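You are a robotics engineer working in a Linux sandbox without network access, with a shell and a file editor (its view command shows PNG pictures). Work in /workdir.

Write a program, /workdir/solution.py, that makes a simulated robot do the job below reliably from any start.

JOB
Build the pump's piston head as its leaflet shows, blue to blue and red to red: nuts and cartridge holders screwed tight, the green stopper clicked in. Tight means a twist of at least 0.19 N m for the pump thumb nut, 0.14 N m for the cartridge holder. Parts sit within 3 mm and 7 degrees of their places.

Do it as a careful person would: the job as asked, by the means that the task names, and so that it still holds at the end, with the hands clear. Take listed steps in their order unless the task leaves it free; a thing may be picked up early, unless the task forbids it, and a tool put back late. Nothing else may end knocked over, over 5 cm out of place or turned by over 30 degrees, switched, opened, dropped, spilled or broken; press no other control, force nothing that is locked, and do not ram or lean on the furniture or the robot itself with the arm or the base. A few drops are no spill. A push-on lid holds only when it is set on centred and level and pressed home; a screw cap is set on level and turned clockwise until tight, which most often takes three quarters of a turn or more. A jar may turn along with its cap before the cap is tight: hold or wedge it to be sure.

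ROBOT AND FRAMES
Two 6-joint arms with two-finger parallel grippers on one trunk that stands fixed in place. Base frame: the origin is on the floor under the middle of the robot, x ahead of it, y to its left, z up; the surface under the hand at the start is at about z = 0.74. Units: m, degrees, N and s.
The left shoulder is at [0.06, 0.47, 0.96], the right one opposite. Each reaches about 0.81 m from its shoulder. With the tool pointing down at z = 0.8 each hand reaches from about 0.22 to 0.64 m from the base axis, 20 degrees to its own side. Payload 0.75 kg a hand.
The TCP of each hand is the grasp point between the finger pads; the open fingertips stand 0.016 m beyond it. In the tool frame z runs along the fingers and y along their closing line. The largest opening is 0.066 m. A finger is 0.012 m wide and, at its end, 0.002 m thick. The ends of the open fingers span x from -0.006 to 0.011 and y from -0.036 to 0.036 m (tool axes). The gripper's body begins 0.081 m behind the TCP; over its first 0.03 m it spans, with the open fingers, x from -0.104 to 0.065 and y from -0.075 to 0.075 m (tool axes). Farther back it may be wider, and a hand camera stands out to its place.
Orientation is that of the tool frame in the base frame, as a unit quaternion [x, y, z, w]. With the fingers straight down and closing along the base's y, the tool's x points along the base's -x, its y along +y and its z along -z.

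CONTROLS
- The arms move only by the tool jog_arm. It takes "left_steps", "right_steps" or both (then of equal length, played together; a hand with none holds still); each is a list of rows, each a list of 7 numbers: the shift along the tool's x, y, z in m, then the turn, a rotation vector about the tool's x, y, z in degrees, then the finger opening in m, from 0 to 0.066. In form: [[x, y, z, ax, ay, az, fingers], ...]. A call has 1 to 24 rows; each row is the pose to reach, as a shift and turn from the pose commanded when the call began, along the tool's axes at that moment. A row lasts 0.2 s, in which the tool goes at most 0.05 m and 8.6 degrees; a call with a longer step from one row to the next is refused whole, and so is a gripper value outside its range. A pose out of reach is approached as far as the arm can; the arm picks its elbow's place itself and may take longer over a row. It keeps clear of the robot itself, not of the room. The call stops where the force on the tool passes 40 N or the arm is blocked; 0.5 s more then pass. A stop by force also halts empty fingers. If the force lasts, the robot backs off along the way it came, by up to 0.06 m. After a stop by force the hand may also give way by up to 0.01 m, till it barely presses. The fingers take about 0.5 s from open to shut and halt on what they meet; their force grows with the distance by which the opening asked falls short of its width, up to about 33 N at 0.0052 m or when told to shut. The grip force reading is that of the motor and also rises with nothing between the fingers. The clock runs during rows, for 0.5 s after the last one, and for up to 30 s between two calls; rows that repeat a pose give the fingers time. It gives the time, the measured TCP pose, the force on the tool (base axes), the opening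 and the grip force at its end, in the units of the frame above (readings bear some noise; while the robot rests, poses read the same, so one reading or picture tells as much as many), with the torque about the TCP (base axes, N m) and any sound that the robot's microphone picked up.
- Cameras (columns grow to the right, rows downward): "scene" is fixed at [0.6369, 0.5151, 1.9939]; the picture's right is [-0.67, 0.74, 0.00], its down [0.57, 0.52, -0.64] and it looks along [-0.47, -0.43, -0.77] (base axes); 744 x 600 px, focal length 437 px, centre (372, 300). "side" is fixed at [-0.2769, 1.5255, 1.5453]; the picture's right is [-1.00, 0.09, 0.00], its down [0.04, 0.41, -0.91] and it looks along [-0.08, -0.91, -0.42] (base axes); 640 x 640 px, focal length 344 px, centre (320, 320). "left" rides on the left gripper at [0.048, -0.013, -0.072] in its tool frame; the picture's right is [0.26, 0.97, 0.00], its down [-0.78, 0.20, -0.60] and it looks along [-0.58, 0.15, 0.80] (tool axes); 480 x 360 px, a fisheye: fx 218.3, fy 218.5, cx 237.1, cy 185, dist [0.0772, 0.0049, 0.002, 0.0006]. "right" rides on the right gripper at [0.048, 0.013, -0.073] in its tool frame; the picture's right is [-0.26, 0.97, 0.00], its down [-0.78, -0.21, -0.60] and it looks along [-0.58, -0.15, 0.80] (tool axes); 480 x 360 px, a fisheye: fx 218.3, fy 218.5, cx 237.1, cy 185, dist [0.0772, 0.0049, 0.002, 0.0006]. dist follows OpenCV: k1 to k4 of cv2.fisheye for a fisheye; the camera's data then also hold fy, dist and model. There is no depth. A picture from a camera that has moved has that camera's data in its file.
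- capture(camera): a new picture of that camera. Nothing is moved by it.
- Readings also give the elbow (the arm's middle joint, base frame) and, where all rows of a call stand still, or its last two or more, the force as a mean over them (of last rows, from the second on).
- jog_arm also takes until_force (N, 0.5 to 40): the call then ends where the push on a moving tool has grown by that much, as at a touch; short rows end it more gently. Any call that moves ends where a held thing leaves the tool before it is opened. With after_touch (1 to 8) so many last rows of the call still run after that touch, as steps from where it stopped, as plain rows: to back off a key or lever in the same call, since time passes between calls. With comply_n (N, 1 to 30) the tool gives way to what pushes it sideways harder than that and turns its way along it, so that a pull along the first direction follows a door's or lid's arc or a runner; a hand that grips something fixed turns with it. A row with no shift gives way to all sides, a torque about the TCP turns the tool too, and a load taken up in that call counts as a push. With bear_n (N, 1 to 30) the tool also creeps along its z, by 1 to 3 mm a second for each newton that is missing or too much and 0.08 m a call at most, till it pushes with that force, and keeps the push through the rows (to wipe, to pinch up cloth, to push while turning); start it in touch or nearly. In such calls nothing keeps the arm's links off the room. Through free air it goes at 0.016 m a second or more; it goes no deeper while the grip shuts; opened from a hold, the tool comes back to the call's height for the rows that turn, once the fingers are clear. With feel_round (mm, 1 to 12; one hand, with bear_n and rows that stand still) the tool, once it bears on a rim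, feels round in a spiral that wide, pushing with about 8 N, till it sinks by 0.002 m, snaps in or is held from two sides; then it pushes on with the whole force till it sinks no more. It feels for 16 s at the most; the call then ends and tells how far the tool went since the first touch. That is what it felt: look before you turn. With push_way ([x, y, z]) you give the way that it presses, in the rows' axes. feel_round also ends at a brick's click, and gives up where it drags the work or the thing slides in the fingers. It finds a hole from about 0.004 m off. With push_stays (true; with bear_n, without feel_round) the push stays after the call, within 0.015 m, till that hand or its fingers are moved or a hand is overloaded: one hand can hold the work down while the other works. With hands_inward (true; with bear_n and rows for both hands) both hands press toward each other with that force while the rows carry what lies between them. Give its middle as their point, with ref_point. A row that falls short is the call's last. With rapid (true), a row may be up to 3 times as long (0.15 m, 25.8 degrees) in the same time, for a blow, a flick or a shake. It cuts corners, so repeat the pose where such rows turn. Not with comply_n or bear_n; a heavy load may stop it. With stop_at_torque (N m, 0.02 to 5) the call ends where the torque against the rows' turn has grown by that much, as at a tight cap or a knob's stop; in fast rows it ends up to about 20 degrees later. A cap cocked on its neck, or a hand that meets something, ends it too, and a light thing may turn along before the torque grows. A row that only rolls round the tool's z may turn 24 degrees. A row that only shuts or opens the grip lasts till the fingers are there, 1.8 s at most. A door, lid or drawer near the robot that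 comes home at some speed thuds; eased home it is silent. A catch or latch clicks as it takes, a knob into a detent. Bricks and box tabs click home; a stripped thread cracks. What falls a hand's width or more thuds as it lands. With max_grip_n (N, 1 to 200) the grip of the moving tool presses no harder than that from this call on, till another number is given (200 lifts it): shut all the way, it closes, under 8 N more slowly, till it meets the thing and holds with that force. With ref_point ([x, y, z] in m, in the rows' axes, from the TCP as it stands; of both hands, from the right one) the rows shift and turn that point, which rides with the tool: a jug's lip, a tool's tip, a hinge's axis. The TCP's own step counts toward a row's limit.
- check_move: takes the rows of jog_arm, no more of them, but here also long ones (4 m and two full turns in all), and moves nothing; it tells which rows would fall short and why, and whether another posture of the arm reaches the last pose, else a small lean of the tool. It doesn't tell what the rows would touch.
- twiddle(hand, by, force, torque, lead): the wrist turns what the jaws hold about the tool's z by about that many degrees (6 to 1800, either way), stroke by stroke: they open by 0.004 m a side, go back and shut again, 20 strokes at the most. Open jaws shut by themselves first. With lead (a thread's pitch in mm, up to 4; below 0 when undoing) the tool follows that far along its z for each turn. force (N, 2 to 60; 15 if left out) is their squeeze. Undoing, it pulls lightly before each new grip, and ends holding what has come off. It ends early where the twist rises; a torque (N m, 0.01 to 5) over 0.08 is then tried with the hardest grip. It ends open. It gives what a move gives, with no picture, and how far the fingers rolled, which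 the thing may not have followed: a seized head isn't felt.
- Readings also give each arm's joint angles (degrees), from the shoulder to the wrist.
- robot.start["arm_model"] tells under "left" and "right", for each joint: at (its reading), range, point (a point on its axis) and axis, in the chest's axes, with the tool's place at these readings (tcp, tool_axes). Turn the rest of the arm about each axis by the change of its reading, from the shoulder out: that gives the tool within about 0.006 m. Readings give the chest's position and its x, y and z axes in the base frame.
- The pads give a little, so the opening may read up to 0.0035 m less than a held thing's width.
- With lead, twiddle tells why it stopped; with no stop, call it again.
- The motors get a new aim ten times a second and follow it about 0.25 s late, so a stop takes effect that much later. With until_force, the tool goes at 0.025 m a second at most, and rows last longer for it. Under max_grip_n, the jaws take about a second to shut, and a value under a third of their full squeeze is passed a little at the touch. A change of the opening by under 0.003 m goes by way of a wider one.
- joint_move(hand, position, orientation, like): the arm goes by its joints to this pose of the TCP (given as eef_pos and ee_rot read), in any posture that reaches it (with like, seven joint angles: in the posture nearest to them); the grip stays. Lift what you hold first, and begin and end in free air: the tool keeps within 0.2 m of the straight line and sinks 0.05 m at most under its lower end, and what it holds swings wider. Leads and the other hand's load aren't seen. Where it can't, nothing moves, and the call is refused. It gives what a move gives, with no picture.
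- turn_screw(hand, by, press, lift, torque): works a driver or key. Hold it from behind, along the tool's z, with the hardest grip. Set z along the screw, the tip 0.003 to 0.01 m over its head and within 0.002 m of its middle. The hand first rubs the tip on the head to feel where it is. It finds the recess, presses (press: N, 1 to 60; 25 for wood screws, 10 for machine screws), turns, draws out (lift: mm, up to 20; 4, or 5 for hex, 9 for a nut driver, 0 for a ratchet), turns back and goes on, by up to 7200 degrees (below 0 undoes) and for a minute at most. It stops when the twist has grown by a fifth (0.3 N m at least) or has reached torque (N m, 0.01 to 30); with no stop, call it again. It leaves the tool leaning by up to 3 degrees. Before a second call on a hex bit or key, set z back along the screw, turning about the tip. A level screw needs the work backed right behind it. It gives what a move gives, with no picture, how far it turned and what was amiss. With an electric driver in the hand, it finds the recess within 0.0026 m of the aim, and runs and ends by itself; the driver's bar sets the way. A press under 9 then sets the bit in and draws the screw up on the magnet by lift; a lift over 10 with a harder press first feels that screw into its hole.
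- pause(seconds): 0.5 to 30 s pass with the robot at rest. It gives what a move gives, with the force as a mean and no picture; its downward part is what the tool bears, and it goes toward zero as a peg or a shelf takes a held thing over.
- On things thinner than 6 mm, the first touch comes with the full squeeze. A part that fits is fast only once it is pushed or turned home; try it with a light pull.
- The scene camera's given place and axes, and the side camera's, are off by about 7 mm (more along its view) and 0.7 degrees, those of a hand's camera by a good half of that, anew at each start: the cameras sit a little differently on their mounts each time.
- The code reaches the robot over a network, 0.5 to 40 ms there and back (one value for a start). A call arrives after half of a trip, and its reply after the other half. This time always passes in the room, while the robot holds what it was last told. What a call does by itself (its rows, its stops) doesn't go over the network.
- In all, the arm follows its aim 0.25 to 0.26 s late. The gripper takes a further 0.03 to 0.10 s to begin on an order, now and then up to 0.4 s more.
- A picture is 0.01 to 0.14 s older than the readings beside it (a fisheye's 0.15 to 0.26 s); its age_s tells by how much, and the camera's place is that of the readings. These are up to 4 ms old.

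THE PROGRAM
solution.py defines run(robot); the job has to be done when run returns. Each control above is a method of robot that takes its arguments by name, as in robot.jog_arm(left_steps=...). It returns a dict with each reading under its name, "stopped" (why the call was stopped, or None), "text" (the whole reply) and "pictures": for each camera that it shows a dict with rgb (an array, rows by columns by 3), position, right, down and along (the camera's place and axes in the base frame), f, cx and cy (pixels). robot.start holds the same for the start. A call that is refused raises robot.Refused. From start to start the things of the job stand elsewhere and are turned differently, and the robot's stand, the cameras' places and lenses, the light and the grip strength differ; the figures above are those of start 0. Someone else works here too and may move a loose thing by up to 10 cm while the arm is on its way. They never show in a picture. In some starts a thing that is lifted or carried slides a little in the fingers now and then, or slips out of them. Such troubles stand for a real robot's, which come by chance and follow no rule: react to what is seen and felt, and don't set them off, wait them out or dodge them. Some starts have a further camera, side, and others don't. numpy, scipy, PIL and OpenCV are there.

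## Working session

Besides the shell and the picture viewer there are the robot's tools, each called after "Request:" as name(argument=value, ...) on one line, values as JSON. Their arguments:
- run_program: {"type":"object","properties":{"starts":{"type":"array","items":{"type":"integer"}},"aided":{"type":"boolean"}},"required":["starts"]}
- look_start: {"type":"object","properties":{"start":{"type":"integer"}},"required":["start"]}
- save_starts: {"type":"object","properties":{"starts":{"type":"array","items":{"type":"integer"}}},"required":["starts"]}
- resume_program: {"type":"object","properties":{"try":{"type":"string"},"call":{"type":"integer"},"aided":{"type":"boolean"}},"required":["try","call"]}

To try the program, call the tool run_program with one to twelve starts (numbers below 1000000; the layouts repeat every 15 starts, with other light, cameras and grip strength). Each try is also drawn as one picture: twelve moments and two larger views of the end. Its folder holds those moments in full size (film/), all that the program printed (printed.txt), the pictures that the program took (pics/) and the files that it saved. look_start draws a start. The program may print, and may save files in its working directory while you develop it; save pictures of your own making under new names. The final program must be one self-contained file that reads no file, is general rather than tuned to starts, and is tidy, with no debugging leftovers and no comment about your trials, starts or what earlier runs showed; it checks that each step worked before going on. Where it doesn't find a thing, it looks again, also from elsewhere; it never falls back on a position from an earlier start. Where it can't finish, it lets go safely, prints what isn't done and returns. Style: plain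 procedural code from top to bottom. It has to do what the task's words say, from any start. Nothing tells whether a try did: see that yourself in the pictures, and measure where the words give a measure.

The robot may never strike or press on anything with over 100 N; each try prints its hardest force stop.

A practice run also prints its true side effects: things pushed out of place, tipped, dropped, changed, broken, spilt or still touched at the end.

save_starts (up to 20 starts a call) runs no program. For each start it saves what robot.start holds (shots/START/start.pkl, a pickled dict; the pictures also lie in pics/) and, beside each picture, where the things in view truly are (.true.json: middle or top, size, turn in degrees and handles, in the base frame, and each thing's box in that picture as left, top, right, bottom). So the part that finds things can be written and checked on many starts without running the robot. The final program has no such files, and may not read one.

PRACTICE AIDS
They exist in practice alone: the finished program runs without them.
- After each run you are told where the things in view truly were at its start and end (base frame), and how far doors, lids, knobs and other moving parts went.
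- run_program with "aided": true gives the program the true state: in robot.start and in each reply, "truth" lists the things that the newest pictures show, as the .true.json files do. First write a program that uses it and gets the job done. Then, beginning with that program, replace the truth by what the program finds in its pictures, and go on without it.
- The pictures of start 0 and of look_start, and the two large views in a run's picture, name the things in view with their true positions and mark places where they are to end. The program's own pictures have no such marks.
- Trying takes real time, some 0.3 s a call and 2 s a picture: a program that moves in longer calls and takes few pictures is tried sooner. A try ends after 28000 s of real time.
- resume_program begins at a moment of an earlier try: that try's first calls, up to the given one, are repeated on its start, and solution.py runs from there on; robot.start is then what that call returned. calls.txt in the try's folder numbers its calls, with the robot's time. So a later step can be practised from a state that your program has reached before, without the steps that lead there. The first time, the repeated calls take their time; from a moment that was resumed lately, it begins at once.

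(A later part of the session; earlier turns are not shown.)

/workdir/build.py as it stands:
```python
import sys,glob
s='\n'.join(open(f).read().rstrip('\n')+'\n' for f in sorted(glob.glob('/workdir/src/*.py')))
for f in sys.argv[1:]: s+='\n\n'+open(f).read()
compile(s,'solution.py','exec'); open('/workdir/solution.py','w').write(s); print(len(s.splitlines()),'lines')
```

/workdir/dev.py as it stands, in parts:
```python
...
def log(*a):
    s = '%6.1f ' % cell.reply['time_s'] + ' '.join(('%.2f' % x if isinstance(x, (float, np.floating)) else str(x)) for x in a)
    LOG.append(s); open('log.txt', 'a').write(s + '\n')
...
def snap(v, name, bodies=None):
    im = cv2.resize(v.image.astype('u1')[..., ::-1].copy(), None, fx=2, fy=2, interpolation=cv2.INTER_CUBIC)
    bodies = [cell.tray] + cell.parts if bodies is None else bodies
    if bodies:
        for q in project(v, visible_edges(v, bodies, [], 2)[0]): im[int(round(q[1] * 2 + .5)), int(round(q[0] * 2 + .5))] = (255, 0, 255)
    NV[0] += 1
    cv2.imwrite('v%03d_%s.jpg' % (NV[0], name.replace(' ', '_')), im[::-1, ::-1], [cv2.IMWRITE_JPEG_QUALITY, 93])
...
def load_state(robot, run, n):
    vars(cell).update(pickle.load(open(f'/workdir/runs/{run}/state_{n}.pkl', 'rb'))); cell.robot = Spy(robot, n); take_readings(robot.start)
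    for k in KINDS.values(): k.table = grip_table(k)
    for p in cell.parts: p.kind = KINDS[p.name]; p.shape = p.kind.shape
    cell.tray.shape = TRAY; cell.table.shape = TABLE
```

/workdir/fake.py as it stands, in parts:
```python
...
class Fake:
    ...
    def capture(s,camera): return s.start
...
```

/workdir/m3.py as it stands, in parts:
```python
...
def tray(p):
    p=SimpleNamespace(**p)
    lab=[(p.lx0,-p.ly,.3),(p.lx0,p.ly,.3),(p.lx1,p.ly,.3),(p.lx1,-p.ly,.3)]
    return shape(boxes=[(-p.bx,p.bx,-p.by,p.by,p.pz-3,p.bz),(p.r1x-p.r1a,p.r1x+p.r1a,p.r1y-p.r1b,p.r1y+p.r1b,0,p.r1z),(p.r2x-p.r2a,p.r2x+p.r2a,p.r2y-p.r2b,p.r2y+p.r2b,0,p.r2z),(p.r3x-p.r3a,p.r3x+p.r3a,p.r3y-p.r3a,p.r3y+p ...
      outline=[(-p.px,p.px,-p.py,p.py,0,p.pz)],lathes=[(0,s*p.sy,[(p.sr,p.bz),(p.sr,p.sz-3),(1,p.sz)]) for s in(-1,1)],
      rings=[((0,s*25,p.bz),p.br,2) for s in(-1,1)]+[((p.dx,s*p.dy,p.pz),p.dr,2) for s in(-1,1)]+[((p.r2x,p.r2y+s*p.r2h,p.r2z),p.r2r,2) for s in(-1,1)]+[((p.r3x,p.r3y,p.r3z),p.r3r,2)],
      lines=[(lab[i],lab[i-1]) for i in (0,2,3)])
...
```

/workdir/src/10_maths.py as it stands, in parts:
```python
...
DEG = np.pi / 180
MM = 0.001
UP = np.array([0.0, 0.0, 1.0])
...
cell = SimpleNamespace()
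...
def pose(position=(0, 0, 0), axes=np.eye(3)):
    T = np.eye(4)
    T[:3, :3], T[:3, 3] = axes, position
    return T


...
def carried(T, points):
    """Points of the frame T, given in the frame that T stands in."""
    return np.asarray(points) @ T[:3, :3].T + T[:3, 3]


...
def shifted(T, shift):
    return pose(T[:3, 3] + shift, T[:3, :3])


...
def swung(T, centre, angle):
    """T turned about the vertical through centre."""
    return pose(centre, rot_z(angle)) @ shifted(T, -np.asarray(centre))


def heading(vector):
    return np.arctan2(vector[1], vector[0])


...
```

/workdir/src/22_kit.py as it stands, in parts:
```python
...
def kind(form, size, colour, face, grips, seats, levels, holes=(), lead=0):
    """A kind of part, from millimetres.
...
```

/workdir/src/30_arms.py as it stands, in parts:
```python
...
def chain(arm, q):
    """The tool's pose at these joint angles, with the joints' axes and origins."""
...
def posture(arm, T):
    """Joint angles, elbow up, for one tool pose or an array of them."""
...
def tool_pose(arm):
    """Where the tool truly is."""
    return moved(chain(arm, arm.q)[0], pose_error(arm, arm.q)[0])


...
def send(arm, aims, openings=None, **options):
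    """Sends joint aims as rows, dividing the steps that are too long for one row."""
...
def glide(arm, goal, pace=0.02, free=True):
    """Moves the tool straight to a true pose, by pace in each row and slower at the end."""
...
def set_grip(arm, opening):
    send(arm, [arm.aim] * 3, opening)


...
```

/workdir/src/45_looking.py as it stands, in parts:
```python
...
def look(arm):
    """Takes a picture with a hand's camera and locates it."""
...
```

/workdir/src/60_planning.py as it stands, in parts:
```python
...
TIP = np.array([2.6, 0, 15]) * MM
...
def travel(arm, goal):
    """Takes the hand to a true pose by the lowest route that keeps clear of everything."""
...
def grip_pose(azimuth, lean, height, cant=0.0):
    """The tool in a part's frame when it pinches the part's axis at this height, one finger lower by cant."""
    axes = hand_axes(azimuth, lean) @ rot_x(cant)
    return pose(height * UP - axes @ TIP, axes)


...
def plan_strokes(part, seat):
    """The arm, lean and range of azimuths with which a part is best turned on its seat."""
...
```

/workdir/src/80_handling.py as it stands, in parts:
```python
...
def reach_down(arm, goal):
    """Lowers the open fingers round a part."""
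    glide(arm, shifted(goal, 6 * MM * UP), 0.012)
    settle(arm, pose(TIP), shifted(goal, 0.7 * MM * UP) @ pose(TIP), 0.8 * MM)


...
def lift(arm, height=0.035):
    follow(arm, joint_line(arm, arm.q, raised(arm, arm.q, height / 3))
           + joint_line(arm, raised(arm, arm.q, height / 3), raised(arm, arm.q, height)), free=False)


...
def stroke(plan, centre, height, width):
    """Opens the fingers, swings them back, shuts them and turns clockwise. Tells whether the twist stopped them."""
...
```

```bash
cd /workdir && cat > e4.py <<'EOF'
def run(robot):
    load_state(robot, '014_start15', 415)
    part = [p for p in cell.parts if p.name == 'thumb nut' and p.fitted][0]; seat = cell.tray.T @ pose((0, .063, .114))
    plan = plan_strokes(part, seat); arm = plan.arm; height, width = part.kind.grips[0]
    G = lambda az: shifted(grip_pose(az, plan.lean, height + MM), seat[:3, 3])
    az = plan.azimuths.mean(); reach_down(arm, G(az))
    def rep(tag):
        T = tool_pose(arm); tq = np.array(cell.reply['left_ft_torque']); F = np.array(cell.reply['left_contact_force'])
        log(tag, 'az %.1f' % (heading(-T[:3, 0]) / DEG), 'aim %.1f' % (heading(-chain(arm, arm.aim)[0][:3, 0]) / DEG), 'tq', tq, 'axis %.2f' % (tq + np.cross(T[:3, 3] - seat[:3, 3], F))[2], 'roll %.2f' % (tq @ T[:3, 2]), 'F', F, 'lag', (arm.q - arm.aim) / DEG, 'w %.1f' % (arm.opening / MM), cell.reply['left_grasp_force'])
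    def turn(d):
        T = chain(arm, arm.aim)[0]; send(arm, [posture(arm, swung(T, carried(T, TIP), -d * DEG))]); rep('turn')
    rep('open')
    for d in (-3, -3, 3, 3): turn(d)
    set_grip(arm, 0); rep('shut'); snap(look(arm), 'a')
    for d in [2] * 14 + [4] * 5 + [8] * 3: turn(d)
    snap(look(arm), 'b'); set_grip(arm, .04); rep('open')
EOF
python3 build.py dev.py hooks.py e4.py
```

```text
1703 lines
```

Request:
resume_program(try="014_start15", call=415)

```text
start 15: the program ran to its end; ended at 571 s after 36 calls; force stops 0; side effects: none; picture: runs/016_start15/film.png
truly, at the start (base frame, m): pump piston middle [0.44, 0.3, 0.78], turned -90.0 degrees; guide bush middle [0.261, 0.045, 0.746], turned -16.0 degrees; wash seal middle [0.455, 0.216, 0.75], turned 18.0 degrees; piston seal middle [0.394, 0.378, 0.744], turned -123.0 degrees; pump piston middle [0.44, 0.25, 0.78], turned -90.0 degrees; guide bush middle [0.265, -0.129, 0.746], turned -71.0 degrees; wash seal middle [0.488, 0.273, 0.75], turned -80.0 degrees; piston seal middle [0.311, 0.186, 0.75], turned 64.0 degrees; wash housing middle [0.54, 0.225, 0.761], turned -90.0 degrees; pump head middle [0.54, -0.225, 0.767], turned -90.0 degrees; inlet check cartridge middle [0.342, -0.278, 0.762], turned -88.0 degrees; outlet check cartridge middle [0.335, -0.313, 0.762], turned 106.0 degrees; pump thumb nut middle [0.398, 0.227, 0.754], turned -95.0 degrees; cartridge holder middle [0.41, -0.06, 0.765], turned 156.0 degrees; pump thumb nut middle [0.405, -0.296, 0.754], turned 26.0 degrees; cartridge holder middle [0.325, -0.232, 0.765], turned -51.0 degrees
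truly, at the end (base frame, m): pump piston middle [0.505, -0.025, 0.808], turned -68.0 degrees; pump piston middle [0.505, 0.025, 0.808], turned -124.0 degrees; wash housing middle [0.505, 0.001, 0.811], turned -90.0 degrees; pump head middle [0.505, 0.0, 0.847], turned -90.0 degrees; inlet check cartridge middle [0.342, -0.278, 0.762], turned -88.0 degrees; outlet check cartridge middle [0.335, -0.313, 0.762], turned 106.0 degrees; pump thumb nut middle [0.505, 0.063, 0.868], turned -168.0 degrees; cartridge holder middle [0.41, -0.06, 0.765], turned 156.0 degrees; pump thumb nut middle [0.405, -0.296, 0.754], turned 26.0 degrees; cartridge holder middle [0.325, -0.232, 0.765], turned -51.0 degrees; purge stopper middle [0.587, -0.084, 0.776], turned 64.0 degrees; pump drive block middle [0.505, 0.0, 0.809], turned -90.0 degrees; pump kit tray middle [0.455, 0.0, 0.752], turned -90.0 degrees; piston head leaflet middle [0.752, -0.084, 0.873], turned -93.0 degrees
```

```bash
cd /workdir; cat runs/016_start15/log.txt | cut -c1-200; ls runs/016_start15
```

```text
 542.1 STROKES left 20.00 [  20. -110.]
 543.8    glide [ 0.96  0.08 -0.37  0.18 -0.08 -0.05] F [ 1.6 -2.4  3.9] w 42.4
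 544.7    steer [ 0.11 -1.33  1.43 -0.13  0.28 -0.01] F [-5.   3.8  2.4] w 42.4
 545.6    steer [ 1.01 -0.4   1.12  0.16  0.06 -0.02] F [ 0.6 -1.2  2.7] w 42.4
 546.6    steer [-1.48  1.84 -2.21  0.89  0.85 -0.05] F [-10.6  10.5  -1.1] w 42.4
 547.5    steer [-0.96 -1.05 -1.67  0.06  0.75  0.03] F [-4.8  4.5  1.6] w 42.4
 548.4    steer [ 0.11 -0.51 -1.37  0.2   0.46 -0.03] F [-3.2  2.2  2.1] w 42.4
 548.4 open az -45.0 aim -45.2 tq [0.02 0.11 0.01] axis 0.01 roll -0.03 F [-3.2  2.2  2.1] lag [ 0.03  0.4   0.36 -0.26 -0.01  0.25] w 42.4 0.10
 549.1 turn az -41.9 aim -42.2 tq [ 0.05  0.14 -0.02] axis -0.02 roll 0.00 F [-1.5  2.9  1.8] lag [ 0.17  0.39  0.47 -0.06  0.09  0.18] w 42.4 0.10
 549.8 turn az -39.1 aim -39.2 tq [-0.04  0.03  0.01] axis 0.02 roll -0.03 F [-4.1  4.8  1.3] lag [ 0.31  0.29  0.67 -0.42 -0.17  0.69] w 42.4 0.00
 550.5 turn az -41.9 aim -42.2 tq [0.17 0.11 0.03] axis 0.03 roll -0.01 F [-0.9 -0.8  2.8] lag [-0.14  0.39  0.53  0.03 -0.07 -0.13] w 42.4 0.00
 551.3 turn az -44.8 aim -45.2 tq [ 0.15  0.15 -0.08] axis -0.07 roll 0.08 F [ 3.1 -4.   3.7] lag [-0.17  0.43  0.47  0.04 -0.28 -0.25] w 42.4 0.10
 552.6 shut az -44.9 aim -45.2 tq [-0.12 -0.27  0.08] axis 0.08 roll -0.04 F [-9.   7.1  0.4] lag [-0.05  0.49  0.39  0.02 -0.09 -0.05] w 24.7 23.90
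 553.4 turn az -45.9 aim -47.2 tq [0.29 0.05 0.28] axis 0.28 roll -0.21 F [ 1.5 -2.2  3.6] lag [-0.07  0.51  0.36  0.12 -0.07 -0.95] w 24.7 24.10
 554.1 turn az -47.5 aim -49.2 tq [-0.19 -0.2   0.25] axis 0.25 roll -0.23 F [-8.3  6.6 -0.1] lag [-0.15  0.5   0.37  0.41 -0.02 -1.64] w 24.7 24.30
 554.8 turn az -49.4 aim -51.2 tq [0.2  0.18 0.3 ] axis 0.30 roll -0.29 F [ 2.1 -2.6  2. ] lag [-0.14  0.47  0.46  0.4  -0.13 -1.62] w 24.7 24.60
 555.5 turn az -51.5 aim -53.2 tq [ 0.1  -0.16  0.32] axis 0.32 roll -0.24 F [-0.6  0.4  2.6] lag [-0.02  0.42  0.62 -0.03 -0.36 -1.2 ] w 24.7 23.60
 556.3 turn az -53.7 aim -55.2 tq [-0.12 -0.27  0.3 ] axis 0.31 roll -0.23 F [-9.3  7.   0.1] lag [-0.07  0.46  0.52  0.15 -0.15 -1.16] w 24.7 24.00
 557.0 turn az -55.7 aim -57.2 tq [-0.08 -0.18  0.31] axis 0.32 roll -0.25 F [-9.3  6.3  0.1] lag [-0.07  0.36  0.73  0.19 -0.34 -1.12] w 25.0 23.90
 557.7 turn az -57.6 aim -59.2 tq [-0.07 -0.14  0.3 ] axis 0.31 roll -0.25 F [-7.1  6.4  0.5] lag [-0.16  0.28  0.91  0.52 -0.52 -1.44] w 25.0 23.90
 558.4 turn az -59.9 aim -61.2 tq [-0.04 -0.25  0.29] axis 0.31 roll -0.20 F [-10.3   7.6   0.7] lag [-0.04  0.11  1.25  0.02 -0.68 -0.76] w 25.0 23.80
 559.2 turn az -61.8 aim -63.2 tq [ 0.04 -0.26  0.29] axis 0.31 roll -0.19 F [-11.    9.2   0.7] lag [-0.1   0.23  1.    0.32 -0.41 -1.03] w 25.0 23.70
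 560.2 turn az -64.0 aim -65.2 tq [-0.04 -0.29  0.27] axis 0.30 roll -0.17 F [-12.9  10.   -0.3] lag [-0.13  0.34  0.76  0.48 -0.13 -0.99] w 25.0 24.10
 560.9 turn az -65.9 aim -67.2 tq [ 0.   -0.25  0.21] axis 0.24 roll -0.12 F [-12.7   9.5  -0.1] lag [-0.06  0.47  0.5   0.31  0.23 -1.  ] w 25.0 24.10
 561.6 turn az -67.9 aim -69.2 tq [ 0.01 -0.24  0.21] axis 0.24 roll -0.12 F [-9.8  7.   1.3] lag [-0.01  0.27  0.97  0.14 -0.39 -0.81] w 24.7 23.70
 562.3 turn az -70.1 aim -71.2 tq [-0.03 -0.24  0.19] axis 0.22 roll -0.10 F [-11.5  10.6   0.2] lag [-0.14  0.34  0.78  0.7  -0.13 -1.05] w 24.7 23.90
 563.2 turn az -72.5 aim -73.2 tq [-0.05 -0.28  0.13] axis 0.16 roll -0.03 F [-10.9   9.6   0.2] lag [-0.12  0.16  1.18  0.55 -0.52 -0.48] w 24.4 23.50
 564.1 turn az -77.0 aim -77.2 tq [ 0.07 -0.29  0.02] axis 0.07 roll 0.09 F [-13.4  10.9   1.1] lag [-0.04  0.24  1.    0.62 -0.18 -0.01] w 23.9 24.20
 564.9 turn az -80.4 aim -81.2 tq [ 0.07 -0.17  0.15] axis 0.20 roll -0.08 F [-11.2   9.5   0.7] lag [ 0.07  0.38  0.81  0.29  0.01 -0.28] w 23.4 24.00
 565.6 turn az -83.6 aim -85.2 tq [ 0.08 -0.32  0.36] axis 0.42 roll -0.22 F [-15.5  11.3   0.4] lag [ 0.01  0.2   1.22  0.4  -0.51 -1.09] w 23.4 23.70
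 566.4 turn az -87.3 aim -89.2 tq [-0.1  -0.38  0.5 ] axis 0.56 roll -0.33 F [-14.2  11.1  -0.3] lag [ 0.05  0.06  1.57  0.19 -0.84 -1.23] w 23.1 23.50
 567.1 turn az -91.3 aim -93.2 tq [ 0.05 -0.4   0.48] axis 0.54 roll -0.30 F [-14.7  10.8   0.1] lag [ 0.06  0.2   1.3   0.26 -0.55 -1.33] w 23.1 24.10
 567.9 turn az -98.9 aim -101.2 tq [ 0.05 -0.4   0.57] axis 0.65 roll -0.39 F [-17.   12.1  -0.8] lag [ 0.    0.2   1.3   0.48 -0.54 -1.86] w 23.4 24.30
 568.6 turn az -107.1 aim -109.2 tq [ 0.08 -0.19  0.49] axis 0.59 roll -0.40 F [-17.8  13.2  -0.4] lag [ 0.11  0.08  1.62  0.35 -0.67 -1.64] w 23.9 24.40
 569.3 turn az -115.3 aim -117.2 tq [ 0.04 -0.23  0.43] axis 0.58 roll -0.33 F [-16.9  15.1  -0.2] lag [ 0.19  0.52  0.69  0.67  0.1  -1.63] w 24.4 24.40
 571.5 open az -114.4 aim -117.2 tq [-0.08 -0.22  0.06] axis 0.17 roll 0.03 F [-14.9  10.1  -2.1] lag [ 0.22  0.74  0.09  0.68  0.78 -1.43] w 40.3 0.00
calls.txt
film
film.png
log.txt
pics
printed.txt
solution.py
v001_a.jpg
v002_b.jpg
```

```bash
cd /workdir && cat > e4.py <<'EOF'
def run(robot):
    load_state(robot, '014_start15', 415)
    part = [p for p in cell.parts if p.name == 'thumb nut' and p.fitted][0]; seat = cell.tray.T @ pose((0, .063, .114))
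    plan = plan_strokes(part, seat); arm = plan.arm; height, width = part.kind.grips[0]
    G = lambda az: shifted(grip_pose(az, plan.lean, height + MM), seat[:3, 3])
    az = plan.azimuths.mean(); reach_down(arm, G(az)); arm.width = width
    def rep(tag):
        T = tool_pose(arm); tq = np.array(cell.reply['left_ft_torque']); F = np.array(cell.reply['left_contact_force'])
        th = [t for t in robot.capture(camera='left')['truth'] if 'nut' in t['name'] and t['centre'][2] > .8]
        if tag == 'first': log(th)
        log(tag, 'nut', [t['yaw'] for t in th], 'az %.1f' % (heading(-T[:3, 0]) / DEG), 'aim %.1f' % (heading(-chain(arm, arm.aim)[0][:3, 0]) / DEG), 'tz %.2f' % tq[2], 'axis %.2f' % (tq + np.cross(T[:3, 3] - seat[:3, 3], F))[2], 'roll %.2f' % (tq @ T[:3, 2]), 'w %.1f' % (arm.opening / MM), cell.reply['left_grasp_force'])
    def turn(d):
        T = chain(arm, arm.aim)[0]; send(arm, [posture(arm, swung(T, carried(T, TIP), -d * DEG))]); rep('turn')
    rep('first')
    set_grip(arm, 0); rep('shut')
    for d in [-3] * 5 + [-5] * 5 + [-15, 15] + [5] * 9 + [-30, -30]: turn(d)
    for k in range(2):
        set_grip(arm, .04); glide(arm, G(plan.azimuths[-1]))
        stroke(plan, seat[:3, 3], height + MM, width); rep('stroke')
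        set_grip(arm, .04); rep('open'); lift(arm); travel(arm, shifted(G(az), .03 * UP)); reach_down(arm, G(az))
        if k == 0: set_grip(arm, 0); turn(-20); turn(-20)
EOF
python3 build.py dev.py hooks.py e4.py; grep -n "truth" cheat.py | head -3
```

```text
1708 lines
2:def truth_parts(tr):
14:    cell.parts = truth_parts(robot.start['truth'])
```

Request:
resume_program(try="014_start15", call=415, aided=true)

```text
start 15: the program ran to its end; ended at 610 s after 85 calls; force stops 0; side effects: ph head is still touched; picture: runs/017_start15/film.png
truly, at the start (base frame, m): pump piston middle [0.44, 0.3, 0.78], turned -90.0 degrees; guide bush middle [0.261, 0.045, 0.746], turned -16.0 degrees; wash seal middle [0.455, 0.216, 0.75], turned 18.0 degrees; piston seal middle [0.394, 0.378, 0.744], turned -123.0 degrees; pump piston middle [0.44, 0.25, 0.78], turned -90.0 degrees; guide bush middle [0.265, -0.129, 0.746], turned -71.0 degrees; wash seal middle [0.488, 0.273, 0.75], turned -80.0 degrees; piston seal middle [0.311, 0.186, 0.75], turned 64.0 degrees; wash housing middle [0.54, 0.225, 0.761], turned -90.0 degrees; pump head middle [0.54, -0.225, 0.767], turned -90.0 degrees; inlet check cartridge middle [0.342, -0.278, 0.762], turned -88.0 degrees; outlet check cartridge middle [0.335, -0.313, 0.762], turned 106.0 degrees; pump thumb nut middle [0.398, 0.227, 0.754], turned -95.0 degrees; cartridge holder middle [0.41, -0.06, 0.765], turned 156.0 degrees; pump thumb nut middle [0.405, -0.296, 0.754], turned 26.0 degrees; cartridge holder middle [0.325, -0.232, 0.765], turned -51.0 degrees
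truly, at the end (base frame, m): wash housing middle [0.505, 0.0, 0.811], turned -90.0 degrees; pump head middle [0.505, 0.0, 0.847], turned -90.0 degrees; inlet check cartridge middle [0.342, -0.278, 0.762], turned -88.0 degrees; outlet check cartridge middle [0.335, -0.313, 0.762], turned 106.0 degrees; pump thumb nut middle [0.505, 0.063, 0.868], turned -146.0 degrees; cartridge holder middle [0.41, -0.06, 0.765], turned 156.0 degrees; pump thumb nut middle [0.405, -0.296, 0.754], turned 26.0 degrees; cartridge holder middle [0.325, -0.232, 0.765], turned -51.0 degrees; purge stopper middle [0.587, -0.084, 0.776], turned 64.0 degrees; pump drive block middle [0.505, 0.0, 0.809], turned -90.0 degrees; pump kit tray middle [0.455, 0.0, 0.752], turned -90.0 degrees; piston head leaflet middle [0.752, -0.084, 0.873], turned -93.0 degrees
```

```bash
cd /workdir; grep -v "steer\|glide" runs/017_start15/log.txt | cut -c1-330
```

```text
 542.1 STROKES left 20.00 [  20. -110.]
 545.7 [{'name': 'pump thumb nut', 'centre': [0.505, 0.063, 0.868], 'size': [0.026, 0.026, 0.017], 'yaw': -145.0, 'tilt': 0, 'foot_top_z': [0.86, 0.877]}]
 545.7 first nut [-145.0] az -45.1 aim -45.1 tz -0.02 axis -0.02 roll -0.00 w 42.4 0.20
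 547.0 shut nut [-145.0] az -44.8 aim -45.1 tz 0.02 axis 0.02 roll -0.02 w 24.4 24.30
 548.0 turn nut [-145.0] az -41.8 aim -42.1 tz -0.03 axis -0.03 roll -0.03 w 24.2 24.20
 548.7 turn nut [-145.0] az -39.1 aim -39.1 tz -0.08 axis -0.09 roll 0.02 w 23.9 23.80
 549.4 turn nut [-145.0] az -35.9 aim -36.1 tz -0.03 axis -0.04 roll -0.01 w 23.7 24.00
 550.1 turn nut [-144.0] az -33.6 aim -33.1 tz -0.27 axis -0.28 roll 0.16 w 23.4 24.10
 550.9 turn nut [-142.0] az -31.0 aim -30.1 tz -0.21 axis -0.23 roll 0.12 w 23.4 23.70
 551.6 turn nut [-137.0] az -25.8 aim -25.1 tz -0.23 axis -0.26 roll 0.14 w 23.4 23.90
 552.4 turn nut [-132.0] az -20.9 aim -20.1 tz -0.19 axis -0.22 roll 0.13 w 23.4 24.10
 553.1 turn nut [-127.0] az -15.4 aim -15.1 tz -0.16 axis -0.19 roll 0.01 w 23.4 23.70
 553.8 turn nut [-121.0] az -10.2 aim -10.1 tz -0.15 axis -0.19 roll -0.06 w 23.1 24.20
 554.6 turn nut [-117.0] az -5.5 aim -5.1 tz -0.11 axis -0.16 roll -0.07 w 23.4 23.90
 555.6 turn nut [-102.0] az 9.6 aim 9.9 tz -0.08 axis -0.13 roll -0.13 w 23.1 24.30
 556.5 turn nut [-116.0] az -4.9 aim -5.1 tz 0.17 axis 0.19 roll -0.06 w 23.4 23.80
 557.5 turn nut [-121.0] az -9.9 aim -10.1 tz 0.20 axis 0.20 roll -0.17 w 23.4 23.90
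 558.2 turn nut [-126.0] az -14.4 aim -15.1 tz 0.22 axis 0.23 roll -0.15 w 23.4 23.60
 558.9 turn nut [-131.0] az -19.4 aim -20.1 tz 0.22 axis 0.23 roll -0.11 w 23.4 23.70
 559.7 turn nut [-135.0] az -24.3 aim -25.1 tz 0.27 axis 0.28 roll -0.19 w 23.4 23.60
 560.4 turn nut [-140.0] az -29.3 aim -30.1 tz 0.26 axis 0.27 roll -0.16 w 23.4 24.10
 561.1 turn nut [-145.0] az -33.9 aim -35.1 tz 0.33 axis 0.34 roll -0.23 w 23.4 24.00
 562.0 turn nut [-149.0] az -38.4 aim -40.1 tz 0.30 axis 0.30 roll -0.31 w 23.4 24.20
 562.7 turn nut [-154.0] az -43.3 aim -45.1 tz 0.42 axis 0.42 roll -0.34 w 23.4 24.80
 563.5 turn nut [-158.0] az -47.8 aim -50.1 tz 0.43 axis 0.43 roll -0.41 w 23.4 23.50
 565.0 turn nut [-133.0] az -20.1 aim -20.1 tz -0.21 axis -0.23 roll 0.02 w 23.1 24.40
 566.3 turn nut [-103.0] az 9.6 aim 9.9 tz -0.09 axis -0.13 roll -0.13 w 23.4 24.70
 576.2    TEXT 446 jog_arm stopped in row 6 (left hand): the torque grew by the amount asked; the commanded pose is now the measured one
 577.9    stroke True [ -0.12  62.9  123.81] az -44 tq [-0.03  0.32 -0.38] roll 0.28 lag [0.01 1.66 0.43 0.07 0.06 0.01] w 23.4
 577.9 stroke nut [-157.0] az -44.1 aim -44.4 tz -0.38 axis -0.38 roll 0.28 w 23.4 21.80
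 579.2 open nut [-157.0] az -42.9 aim -44.4 tz 0.00 axis -0.00 roll -0.02 w 40.3 0.10
 586.9 turn nut [-138.0] az -25.6 aim -25.4 tz -0.16 axis -0.19 roll 0.00 w 23.1 24.30
 588.0 turn nut [-119.0] az -5.6 aim -5.4 tz -0.18 axis -0.24 roll -0.03 w 23.1 24.20
 597.9    TEXT 459 jog_arm stopped in row 4 (left hand): the torque grew by the amount asked; the commanded pose is now the measured one
 599.9    stroke True [ -0.96  62.58 123.67] az -33 tq [-0.34 -0.17 -0.26] roll 0.18 lag [ 0.01  1.61  0.51  0.07 -0.03  0.04] w 23.1
 599.9 stroke nut [-146.0] az -32.8 aim -32.8 tz -0.26 axis -0.28 roll 0.18 w 23.1 22.20
 601.2 open nut [-146.0] az -31.7 aim -32.8 tz -0.03 axis -0.04 roll -0.01 w 40.3 0.00
```

```bash
cd /workdir; wc -l src/*; cat src/10_maths.py src/20_shapes.py src/22_kit.py
```

```text
  134 src/10_maths.py
   59 src/20_shapes.py
   90 src/22_kit.py
  209 src/30_arms.py
  178 src/40_edges.py
   86 src/45_looking.py
  160 src/50_finding.py
  241 src/60_planning.py
   79 src/70_survey.py
  220 src/80_handling.py
   90 src/90_job.py
 1546 total
"""Builds the pump's piston head in the leaflet's order.

The hand cameras locate themselves on the kit tray's edges, which also teaches each arm where it
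truly is. Every part is found, gripped with the lean that its place needs, lined up in the views
of both hands, set in and checked before the next one is fetched. Units are metres and radians,
except where a name or a comment says millimetres or degrees.
"""
import itertools
from types import SimpleNamespace

import cv2
import numpy as np
from scipy.linalg import block_diag
from scipy.spatial.transform import Rotation

DEG = np.pi / 180
MM = 0.001
UP = np.array([0.0, 0.0, 1.0])
HANDS = ("left", "right")
OTHER = {"left": "right", "right": "left"}
SIDE = {"left": 1, "right": -1}

# What is known of the robot and of the things on the table; run() fills it in.
cell = SimpleNamespace()


class Trouble(Exception):
    """A step did not work out."""


# ---------------------------------------------------------------- poses

def rot_x(a):
    c, s = np.cos(a), np.sin(a)
    return np.array([[1, 0, 0], [0, c, -s], [0, s, c]])


def rot_y(a):
    c, s = np.cos(a), np.sin(a)
    return np.array([[c, 0, s], [0, 1, 0], [-s, 0, c]])


def rot_z(a):
    c, s = np.cos(a), np.sin(a)
    return np.array([[c, -s, 0], [s, c, 0], [0, 0, 1]])


def turn_matrix(vector):
    return cv2.Rodrigues(np.array(vector, float))[0]


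def turn_vector(matrix):
    return Rotation.from_matrix(matrix).as_rotvec()


def pose(position=(0, 0, 0), axes=np.eye(3)):
    T = np.eye(4)
    T[:3, :3], T[:3, 3] = axes, position
    return T


def inverse(T):
    return pose(-T[:3, 3] @ T[:3, :3], T[:3, :3].T)


def carried(T, points):
    """Points of the frame T, given in the frame that T stands in."""
    return np.asarray(points) @ T[:3, :3].T + T[:3, 3]


def within(T, points):
    """Points as the frame T sees them."""
    return (np.asarray(points) - T[:3, 3]) @ T[:3, :3]


def shifted(T, shift):
    return pose(T[:3, 3] + shift, T[:3, :3])


def moved(T, step):
    """T shifted by step[:3] and turned about its own origin by the vector step[3:]."""
    return pose(T[:3, 3] + step[:3], turn_matrix(step[3:]) @ T[:3, :3])


def step_between(start, end):
    return np.r_[end[:3, 3] - start[:3, 3], turn_vector(end[:3, :3] @ start[:3, :3].T)]


def swung(T, centre, angle):
    """T turned about the vertical through centre."""
    return pose(centre, rot_z(angle)) @ shifted(T, -np.asarray(centre))


def heading(vector):
    return np.arctan2(vector[1], vector[0])


def wrapped(angle):
    return (angle + np.pi) % (2 * np.pi) - np.pi


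def tilt(T):
    return np.arccos(np.clip(T[2, 2], -1, 1))


def length(vectors):
    return np.linalg.norm(vectors, axis=-1)


def unit(vectors):
    return vectors / (length(vectors)[..., None] + 1e-12)


def spread(mm, degrees):
    """Covariance of a pose step from its standard deviations."""
    return np.diag(np.r_[np.broadcast_to(mm, 3) * MM, np.broadcast_to(degrees, 3) * DEG] ** 2)


def respread(axes, covariance):
    """A covariance given along these axes, in the frame that they stand in."""
    both = np.kron(np.eye(2), axes)
    return both @ covariance @ both.T



def spread_at(covariance, offset):
    """The covariance of a pose step, for a point that rides along at this offset."""
    lever = np.eye(6)
    lever[:3, 3:] = np.cross(np.eye(3), offset).T
    return lever @ covariance @ lever.T


def without(things, *unwanted):
    return [thing for thing in things if not any(thing is other for other in unwanted)]

# ---------------------------------------------------------------- shapes

def shape(boxes=(), lathes=(), rings=(), lines=(), outline=(), filling=()):
    """Edges and solids of a thing, from millimetres.

    boxes: x0, x1, y0, y1, z0, z1; outline: hollow boxes of which only the contour shows; filling: boxes
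    without edges; lathes: x, y and a profile of (radius, z); rings: centre, radius, axis; lines: two ends.
    """
    edges, cones = [], []

    def add(points, ways, faces=np.zeros(6)):
        n = len(points)
        edges.append(np.c_[points, np.broadcast_to(ways, (n, 3)), np.tile(faces, (n, 1)), np.full(n, len(edges))])

    def add_line(a, b, faces=np.zeros(6)):
        size = length(b - a)
        n = max(2, int(size / np.clip(size / 100, 0.8 * MM, 3 * MM)))
        add(a + np.outer((np.arange(n) + 1) / (n + 1), b - a), unit(b - a), faces)

    def add_ring(centre, radius, axis):
        angles = np.linspace(0, 2 * np.pi, max(12, int(7 * radius / MM)), endpoint=False)[:, None]
        a, b = np.eye(3)[(axis + 1) % 3], np.eye(3)[(axis + 2) % 3]
        add(centre + radius * (np.cos(angles) * a + np.sin(angles) * b), np.cos(angles) * b - np.sin(angles) * a)

    def centred(box):
        low, high = np.reshape(box, (3, 2)).T * MM
        return (low + high) / 2, (high - low) / 2

    for index, (centre, half) in enumerate(map(centred, [*boxes, *outline])):
        for axis, i, j in itertools.product(range(3), (-1, 1), (-1, 1)):
            along, a, b = np.eye(3)[axis], i * np.eye(3)[(axis + 1) % 3], j * np.eye(3)[(axis + 2) % 3]
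            add_line(centre + (a + b - along) * half, centre + (a + b + along) * half,
                     np.r_[a, b] * (index >= len(boxes)))
    for x, y, profile in lathes:
        for (r0, z0), (r1, z1) in zip(profile, profile[1:]):
            if z1 > z0:
                cones.append(np.array([x, y, z0, z1, r0, r1]) * MM)
    for centre, radius, axis in rings:
        add_ring(np.array(centre) * MM, radius * MM, axis)
    for a, b in lines:
        add_line(np.array(a) * MM, np.array(b) * MM)
    solids = [centred(box) for box in [*boxes, *filling]]
    return SimpleNamespace(edges=np.vstack([np.zeros((0, 13)), *edges]), boxes=np.reshape(solids, (-1, 6)),
                           cones=np.reshape(cones, (-1, 6)))


def turned(profile, rings):
    """The shape of a round part from its profile and its visible rings, both as (radius, z)."""
    return shape(lathes=[(0, 0, profile)], rings=[((0, 0, z), radius, 2) for radius, z in rings])


def collar(radius, height, hole):
    return turned([(radius, 0), (radius, height)], [(radius, 0), (radius, height), (hole, height)])


def mirrored(*rings):
    return [((x, side * y, z), radius, axis) for (x, y, z), radius, axis in rings for side in (-1, 1)]


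# ---------------------------------------------------------------- the kit

# The tray's frame stands on its floor under the middle of the drive block; y points to the blue side.
TRAY_FLOOR, TABLE_TOP = 0.746, 0.740
TRAY_LOW, TRAY_HIGH = np.array([-210, -349.5]) * MM, np.array([108.7, 349.5]) * MM
TRAY_COLOUR = (0.44, 0.58, 0.52)
STANDS = [(-80.6, -49.3, 234.4, 315.6, 0, 17.5), (-78.5, -51.3, -243.3, -166.3, 0, 11.2),
          (-75.2, -54.4, -300.1, -279.4, 0, 9.1)]
FIXTURES = shape(filling=STANDS + [(-52, 52, -92, 92, 0, 130)])
TRAY = shape(
    boxes=STANDS + [(-25.1, 25.1, -78, 78, 12, 49.4)],
    outline=[(-51.3, 51.3, -91.8, 91.8, 0, 15), (-210, 108.7, -349.5, 349.5, -6, 2.4)],
    filling=[(-52, 52, -92, 92, 0, 13), (-210, 108.7, -349.5, 349.5, -6, 0), (-210, -205, -349.5, 349.5, -6, 2.4),
             (104, 108.7, -349.5, 349.5, -6, 2.4), (-210, 108.7, -349.5, -345, -6, 2.4),
             (-210, 108.7, 345, 349.5, -6, 2.4)],
    lathes=[(0, y, [(2.85, 49.4), (2.85, 124), (1, 127)]) for y in (-63, 63)],
    rings=mirrored(((0, 25, 49.4), 7.9, 2), ((-41.1, 25, 15), 7.8, 2))
    + [((-64.9, -229.8, 11.2), 6.2, 2), ((-64.9, -179.8, 11.2), 6.2, 2), ((-64.8, -289.7, 9.1), 3.1, 2)],
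    lines=[((-189, -60, 0.3), (-189, 60, 0.3))] + [((-206, y, 0.3), (-189, y, 0.3)) for y in (-60, 60)])
TABLE = shape(filling=[(-2000, 2000, -2000, 2000, -200, -6)])
PISTON_STANDS = np.array([(-65, 250), (-65, 300)]) * MM
LEAFLET = shape(filling=[(0, 20, -210, 210, -10, 297)],
                lines=[((0, -210, z), (0, 210, z)) for z in (0, 297)] + [((0, y, 0), (0, y, 297)) for y in (-210, 210)])
TRUNK = SimpleNamespace(T=np.eye(4), shape=shape(filling=[(-200, 186, -650, 650, 700, 840)]))

PISTON = turned([(7.85, 0), (7.85, 25.5), (3.95, 25.5), (3.95, 66), (2.5, 68)], [(7.85, 0), (7.85, 25.5), (3.2, 67.5)])
CARTRIDGE = turned([(5.9, 0), (5.9, 28), (3.4, 28), (3.4, 32)], [(5.9, 0), (5.9, 28), (3.4, 32)])
STOPPER = turned([(2.9, 0), (2.9, 6), (5, 6), (5, 38), (7.5, 38), (7.5, 60)], [(2.9, 0), (7.5, 38), (7.5, 60)])
HOUSING = shape(boxes=[(-25.1, 25.1, -78, 78, 0, 29.7)],
                rings=mirrored(((0, 25, 29.7), 4.1, 2), ((0, 63, 29.7), 3.1, 2)))
HEAD = shape(boxes=[(-25.1, 25.1, -78, 78, 0, 33.5)], lathes=[(0, y, [(8, 33.5), (8, 41.5)]) for y in (-25, 25)],
             rings=[((0, 0, 33.5), 2.9, 2)] + mirrored(((0, 63, 33.5), 2.9, 2), ((0, 25, 41.2), 5.8, 2),
                                                      ((-18.5, 25, 33.5), 3.9, 2), ((-25.1, 25, 17.6), 6.3, 0)))


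# Colours as ranges of hue in degrees, saturation and value, with the table's grey as white.
BRASS, ORANGE = ((31, 50), (0.45, 1), (0.4, 2)), ((13, 31), (0.45, 1), (0.5, 2))
TAN, TEAL = ((27, 47), (0.2, 0.58), (0.5, 2)), ((176, 198), (0.42, 1), (0.25, 2))
BLUE, RED = ((208, 240), (0.38, 1), (0.2, 2)), ((-14, 13), (0.35, 1), (0.2, 2))
GREEN, BLACK = ((110, 140), (0.4, 1), (0.2, 2)), ((175, 480), (0, 0.35), (0, 0.55))
WHITE, STEEL = ((0, 360), (0, 0.18), (1.02, 3)), ((0, 360), (0, 0.2), (0.62, 3))


def kind(form, size, colour, face, grips, seats, levels, holes=(), lead=0):
    """A kind of part, from millimetres.

    size: width, height and, of a block, length; face: the height at which its colour shows best;
    grips: (height, width) where the fingertips may hold it; seats: y of its places on the tray;
    levels: the height of its foot where it meets its guide, where it may be let go and when it is home;
    holes: y of the dark holes by which a pale part is told from the table; lead: the pitch of its thread.
    """
    width, height, long = np.array([*size, 0][:3]) * MM
    entry_z, release_z, seat_z = np.array(levels) * MM
    return SimpleNamespace(shape=form, radius=width / 2, height=height, long=long, colour=colour, face=face * MM,
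                           grips=np.array(grips) * MM, seats=np.array(seats) * MM, holes=np.array(holes) * MM,
                           seat_z=seat_z, entry=entry_z - seat_z, release=release_z - seat_z, lead=lead * MM)


# In the leaflet's order.
KINDS = {
    "piston": kind(PISTON, (16, 68), STEEL, 25, [(50, 8)], (25, -25), (49.4, 28, 28)),
    "guide bush": kind(collar(12, 12, 4.2), (24, 12), BRASS, 12, [(6, 24)], (25, -25), (96, 78, 53.7)),
    "wash seal": kind(collar(10, 9, 4.2), (20, 9), BLACK, 9, [(4.5, 20)], (25, -25), (96, 80, 65.7)),
    "wash housing": kind(HOUSING, (50, 30, 156), WHITE, 30, [(15, 50)], (0,), (127, 49.4, 49.4),
                         holes=(-63, -25, 25, 63)),
    "piston seal": kind(collar(10, 9, 4.2), (20, 9), ORANGE, 9, [(4.5, 20)], (25, -25), (96, 85, 79.4)),
    "pump head": kind(HEAD, (50, 42, 156), TAN, 33, [(18, 50)], (0,), (127, 80, 80)),
    "thumb nut": kind(collar(12.7, 17, 3), (26, 17), TEAL, 15, [(9, 26)], (63, -63), (127, 119.7, 114), lead=1),
    "inlet cartridge": kind(CARTRIDGE, (12, 32), BLUE, 12, [(21, 12)], (25,), (122, 104, 104)),
    "outlet cartridge": kind(CARTRIDGE, (12, 32), RED, 12, [(21, 12)], (-25,), (122, 104, 104)),
    "cartridge holder": kind(collar(12.7, 38, 2), (26, 38), STEEL, 38, [(24, 26)], (25, -25), (136, 118.3, 114),
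                             holes=(0,), lead=1.5),
    "stopper": kind(STOPPER, (15, 60), GREEN, 49, [(48, 15)], (0,), (114, 106, 106)),
}


def plan_grid(low, high, pitch):
    """Places (x, y) of a map with x down its rows."""
    return np.dstack(np.meshgrid(*(np.arange(a, b, pitch) for a, b in zip(low, high)), indexing="ij"))


def on_tray(places):
    return ((places > TRAY_LOW) & (places < TRAY_HIGH)).all(-1)


def floor_points(places, height=0.0):
    """Points at this height over the tray's floor or the table, for places (x, y) in the tray's frame."""
    levels = height + np.where(on_tray(places), 0, TABLE_TOP - TRAY_FLOOR)
    return carried(cell.tray.T, np.concatenate([places, levels[..., None]], -1))
```

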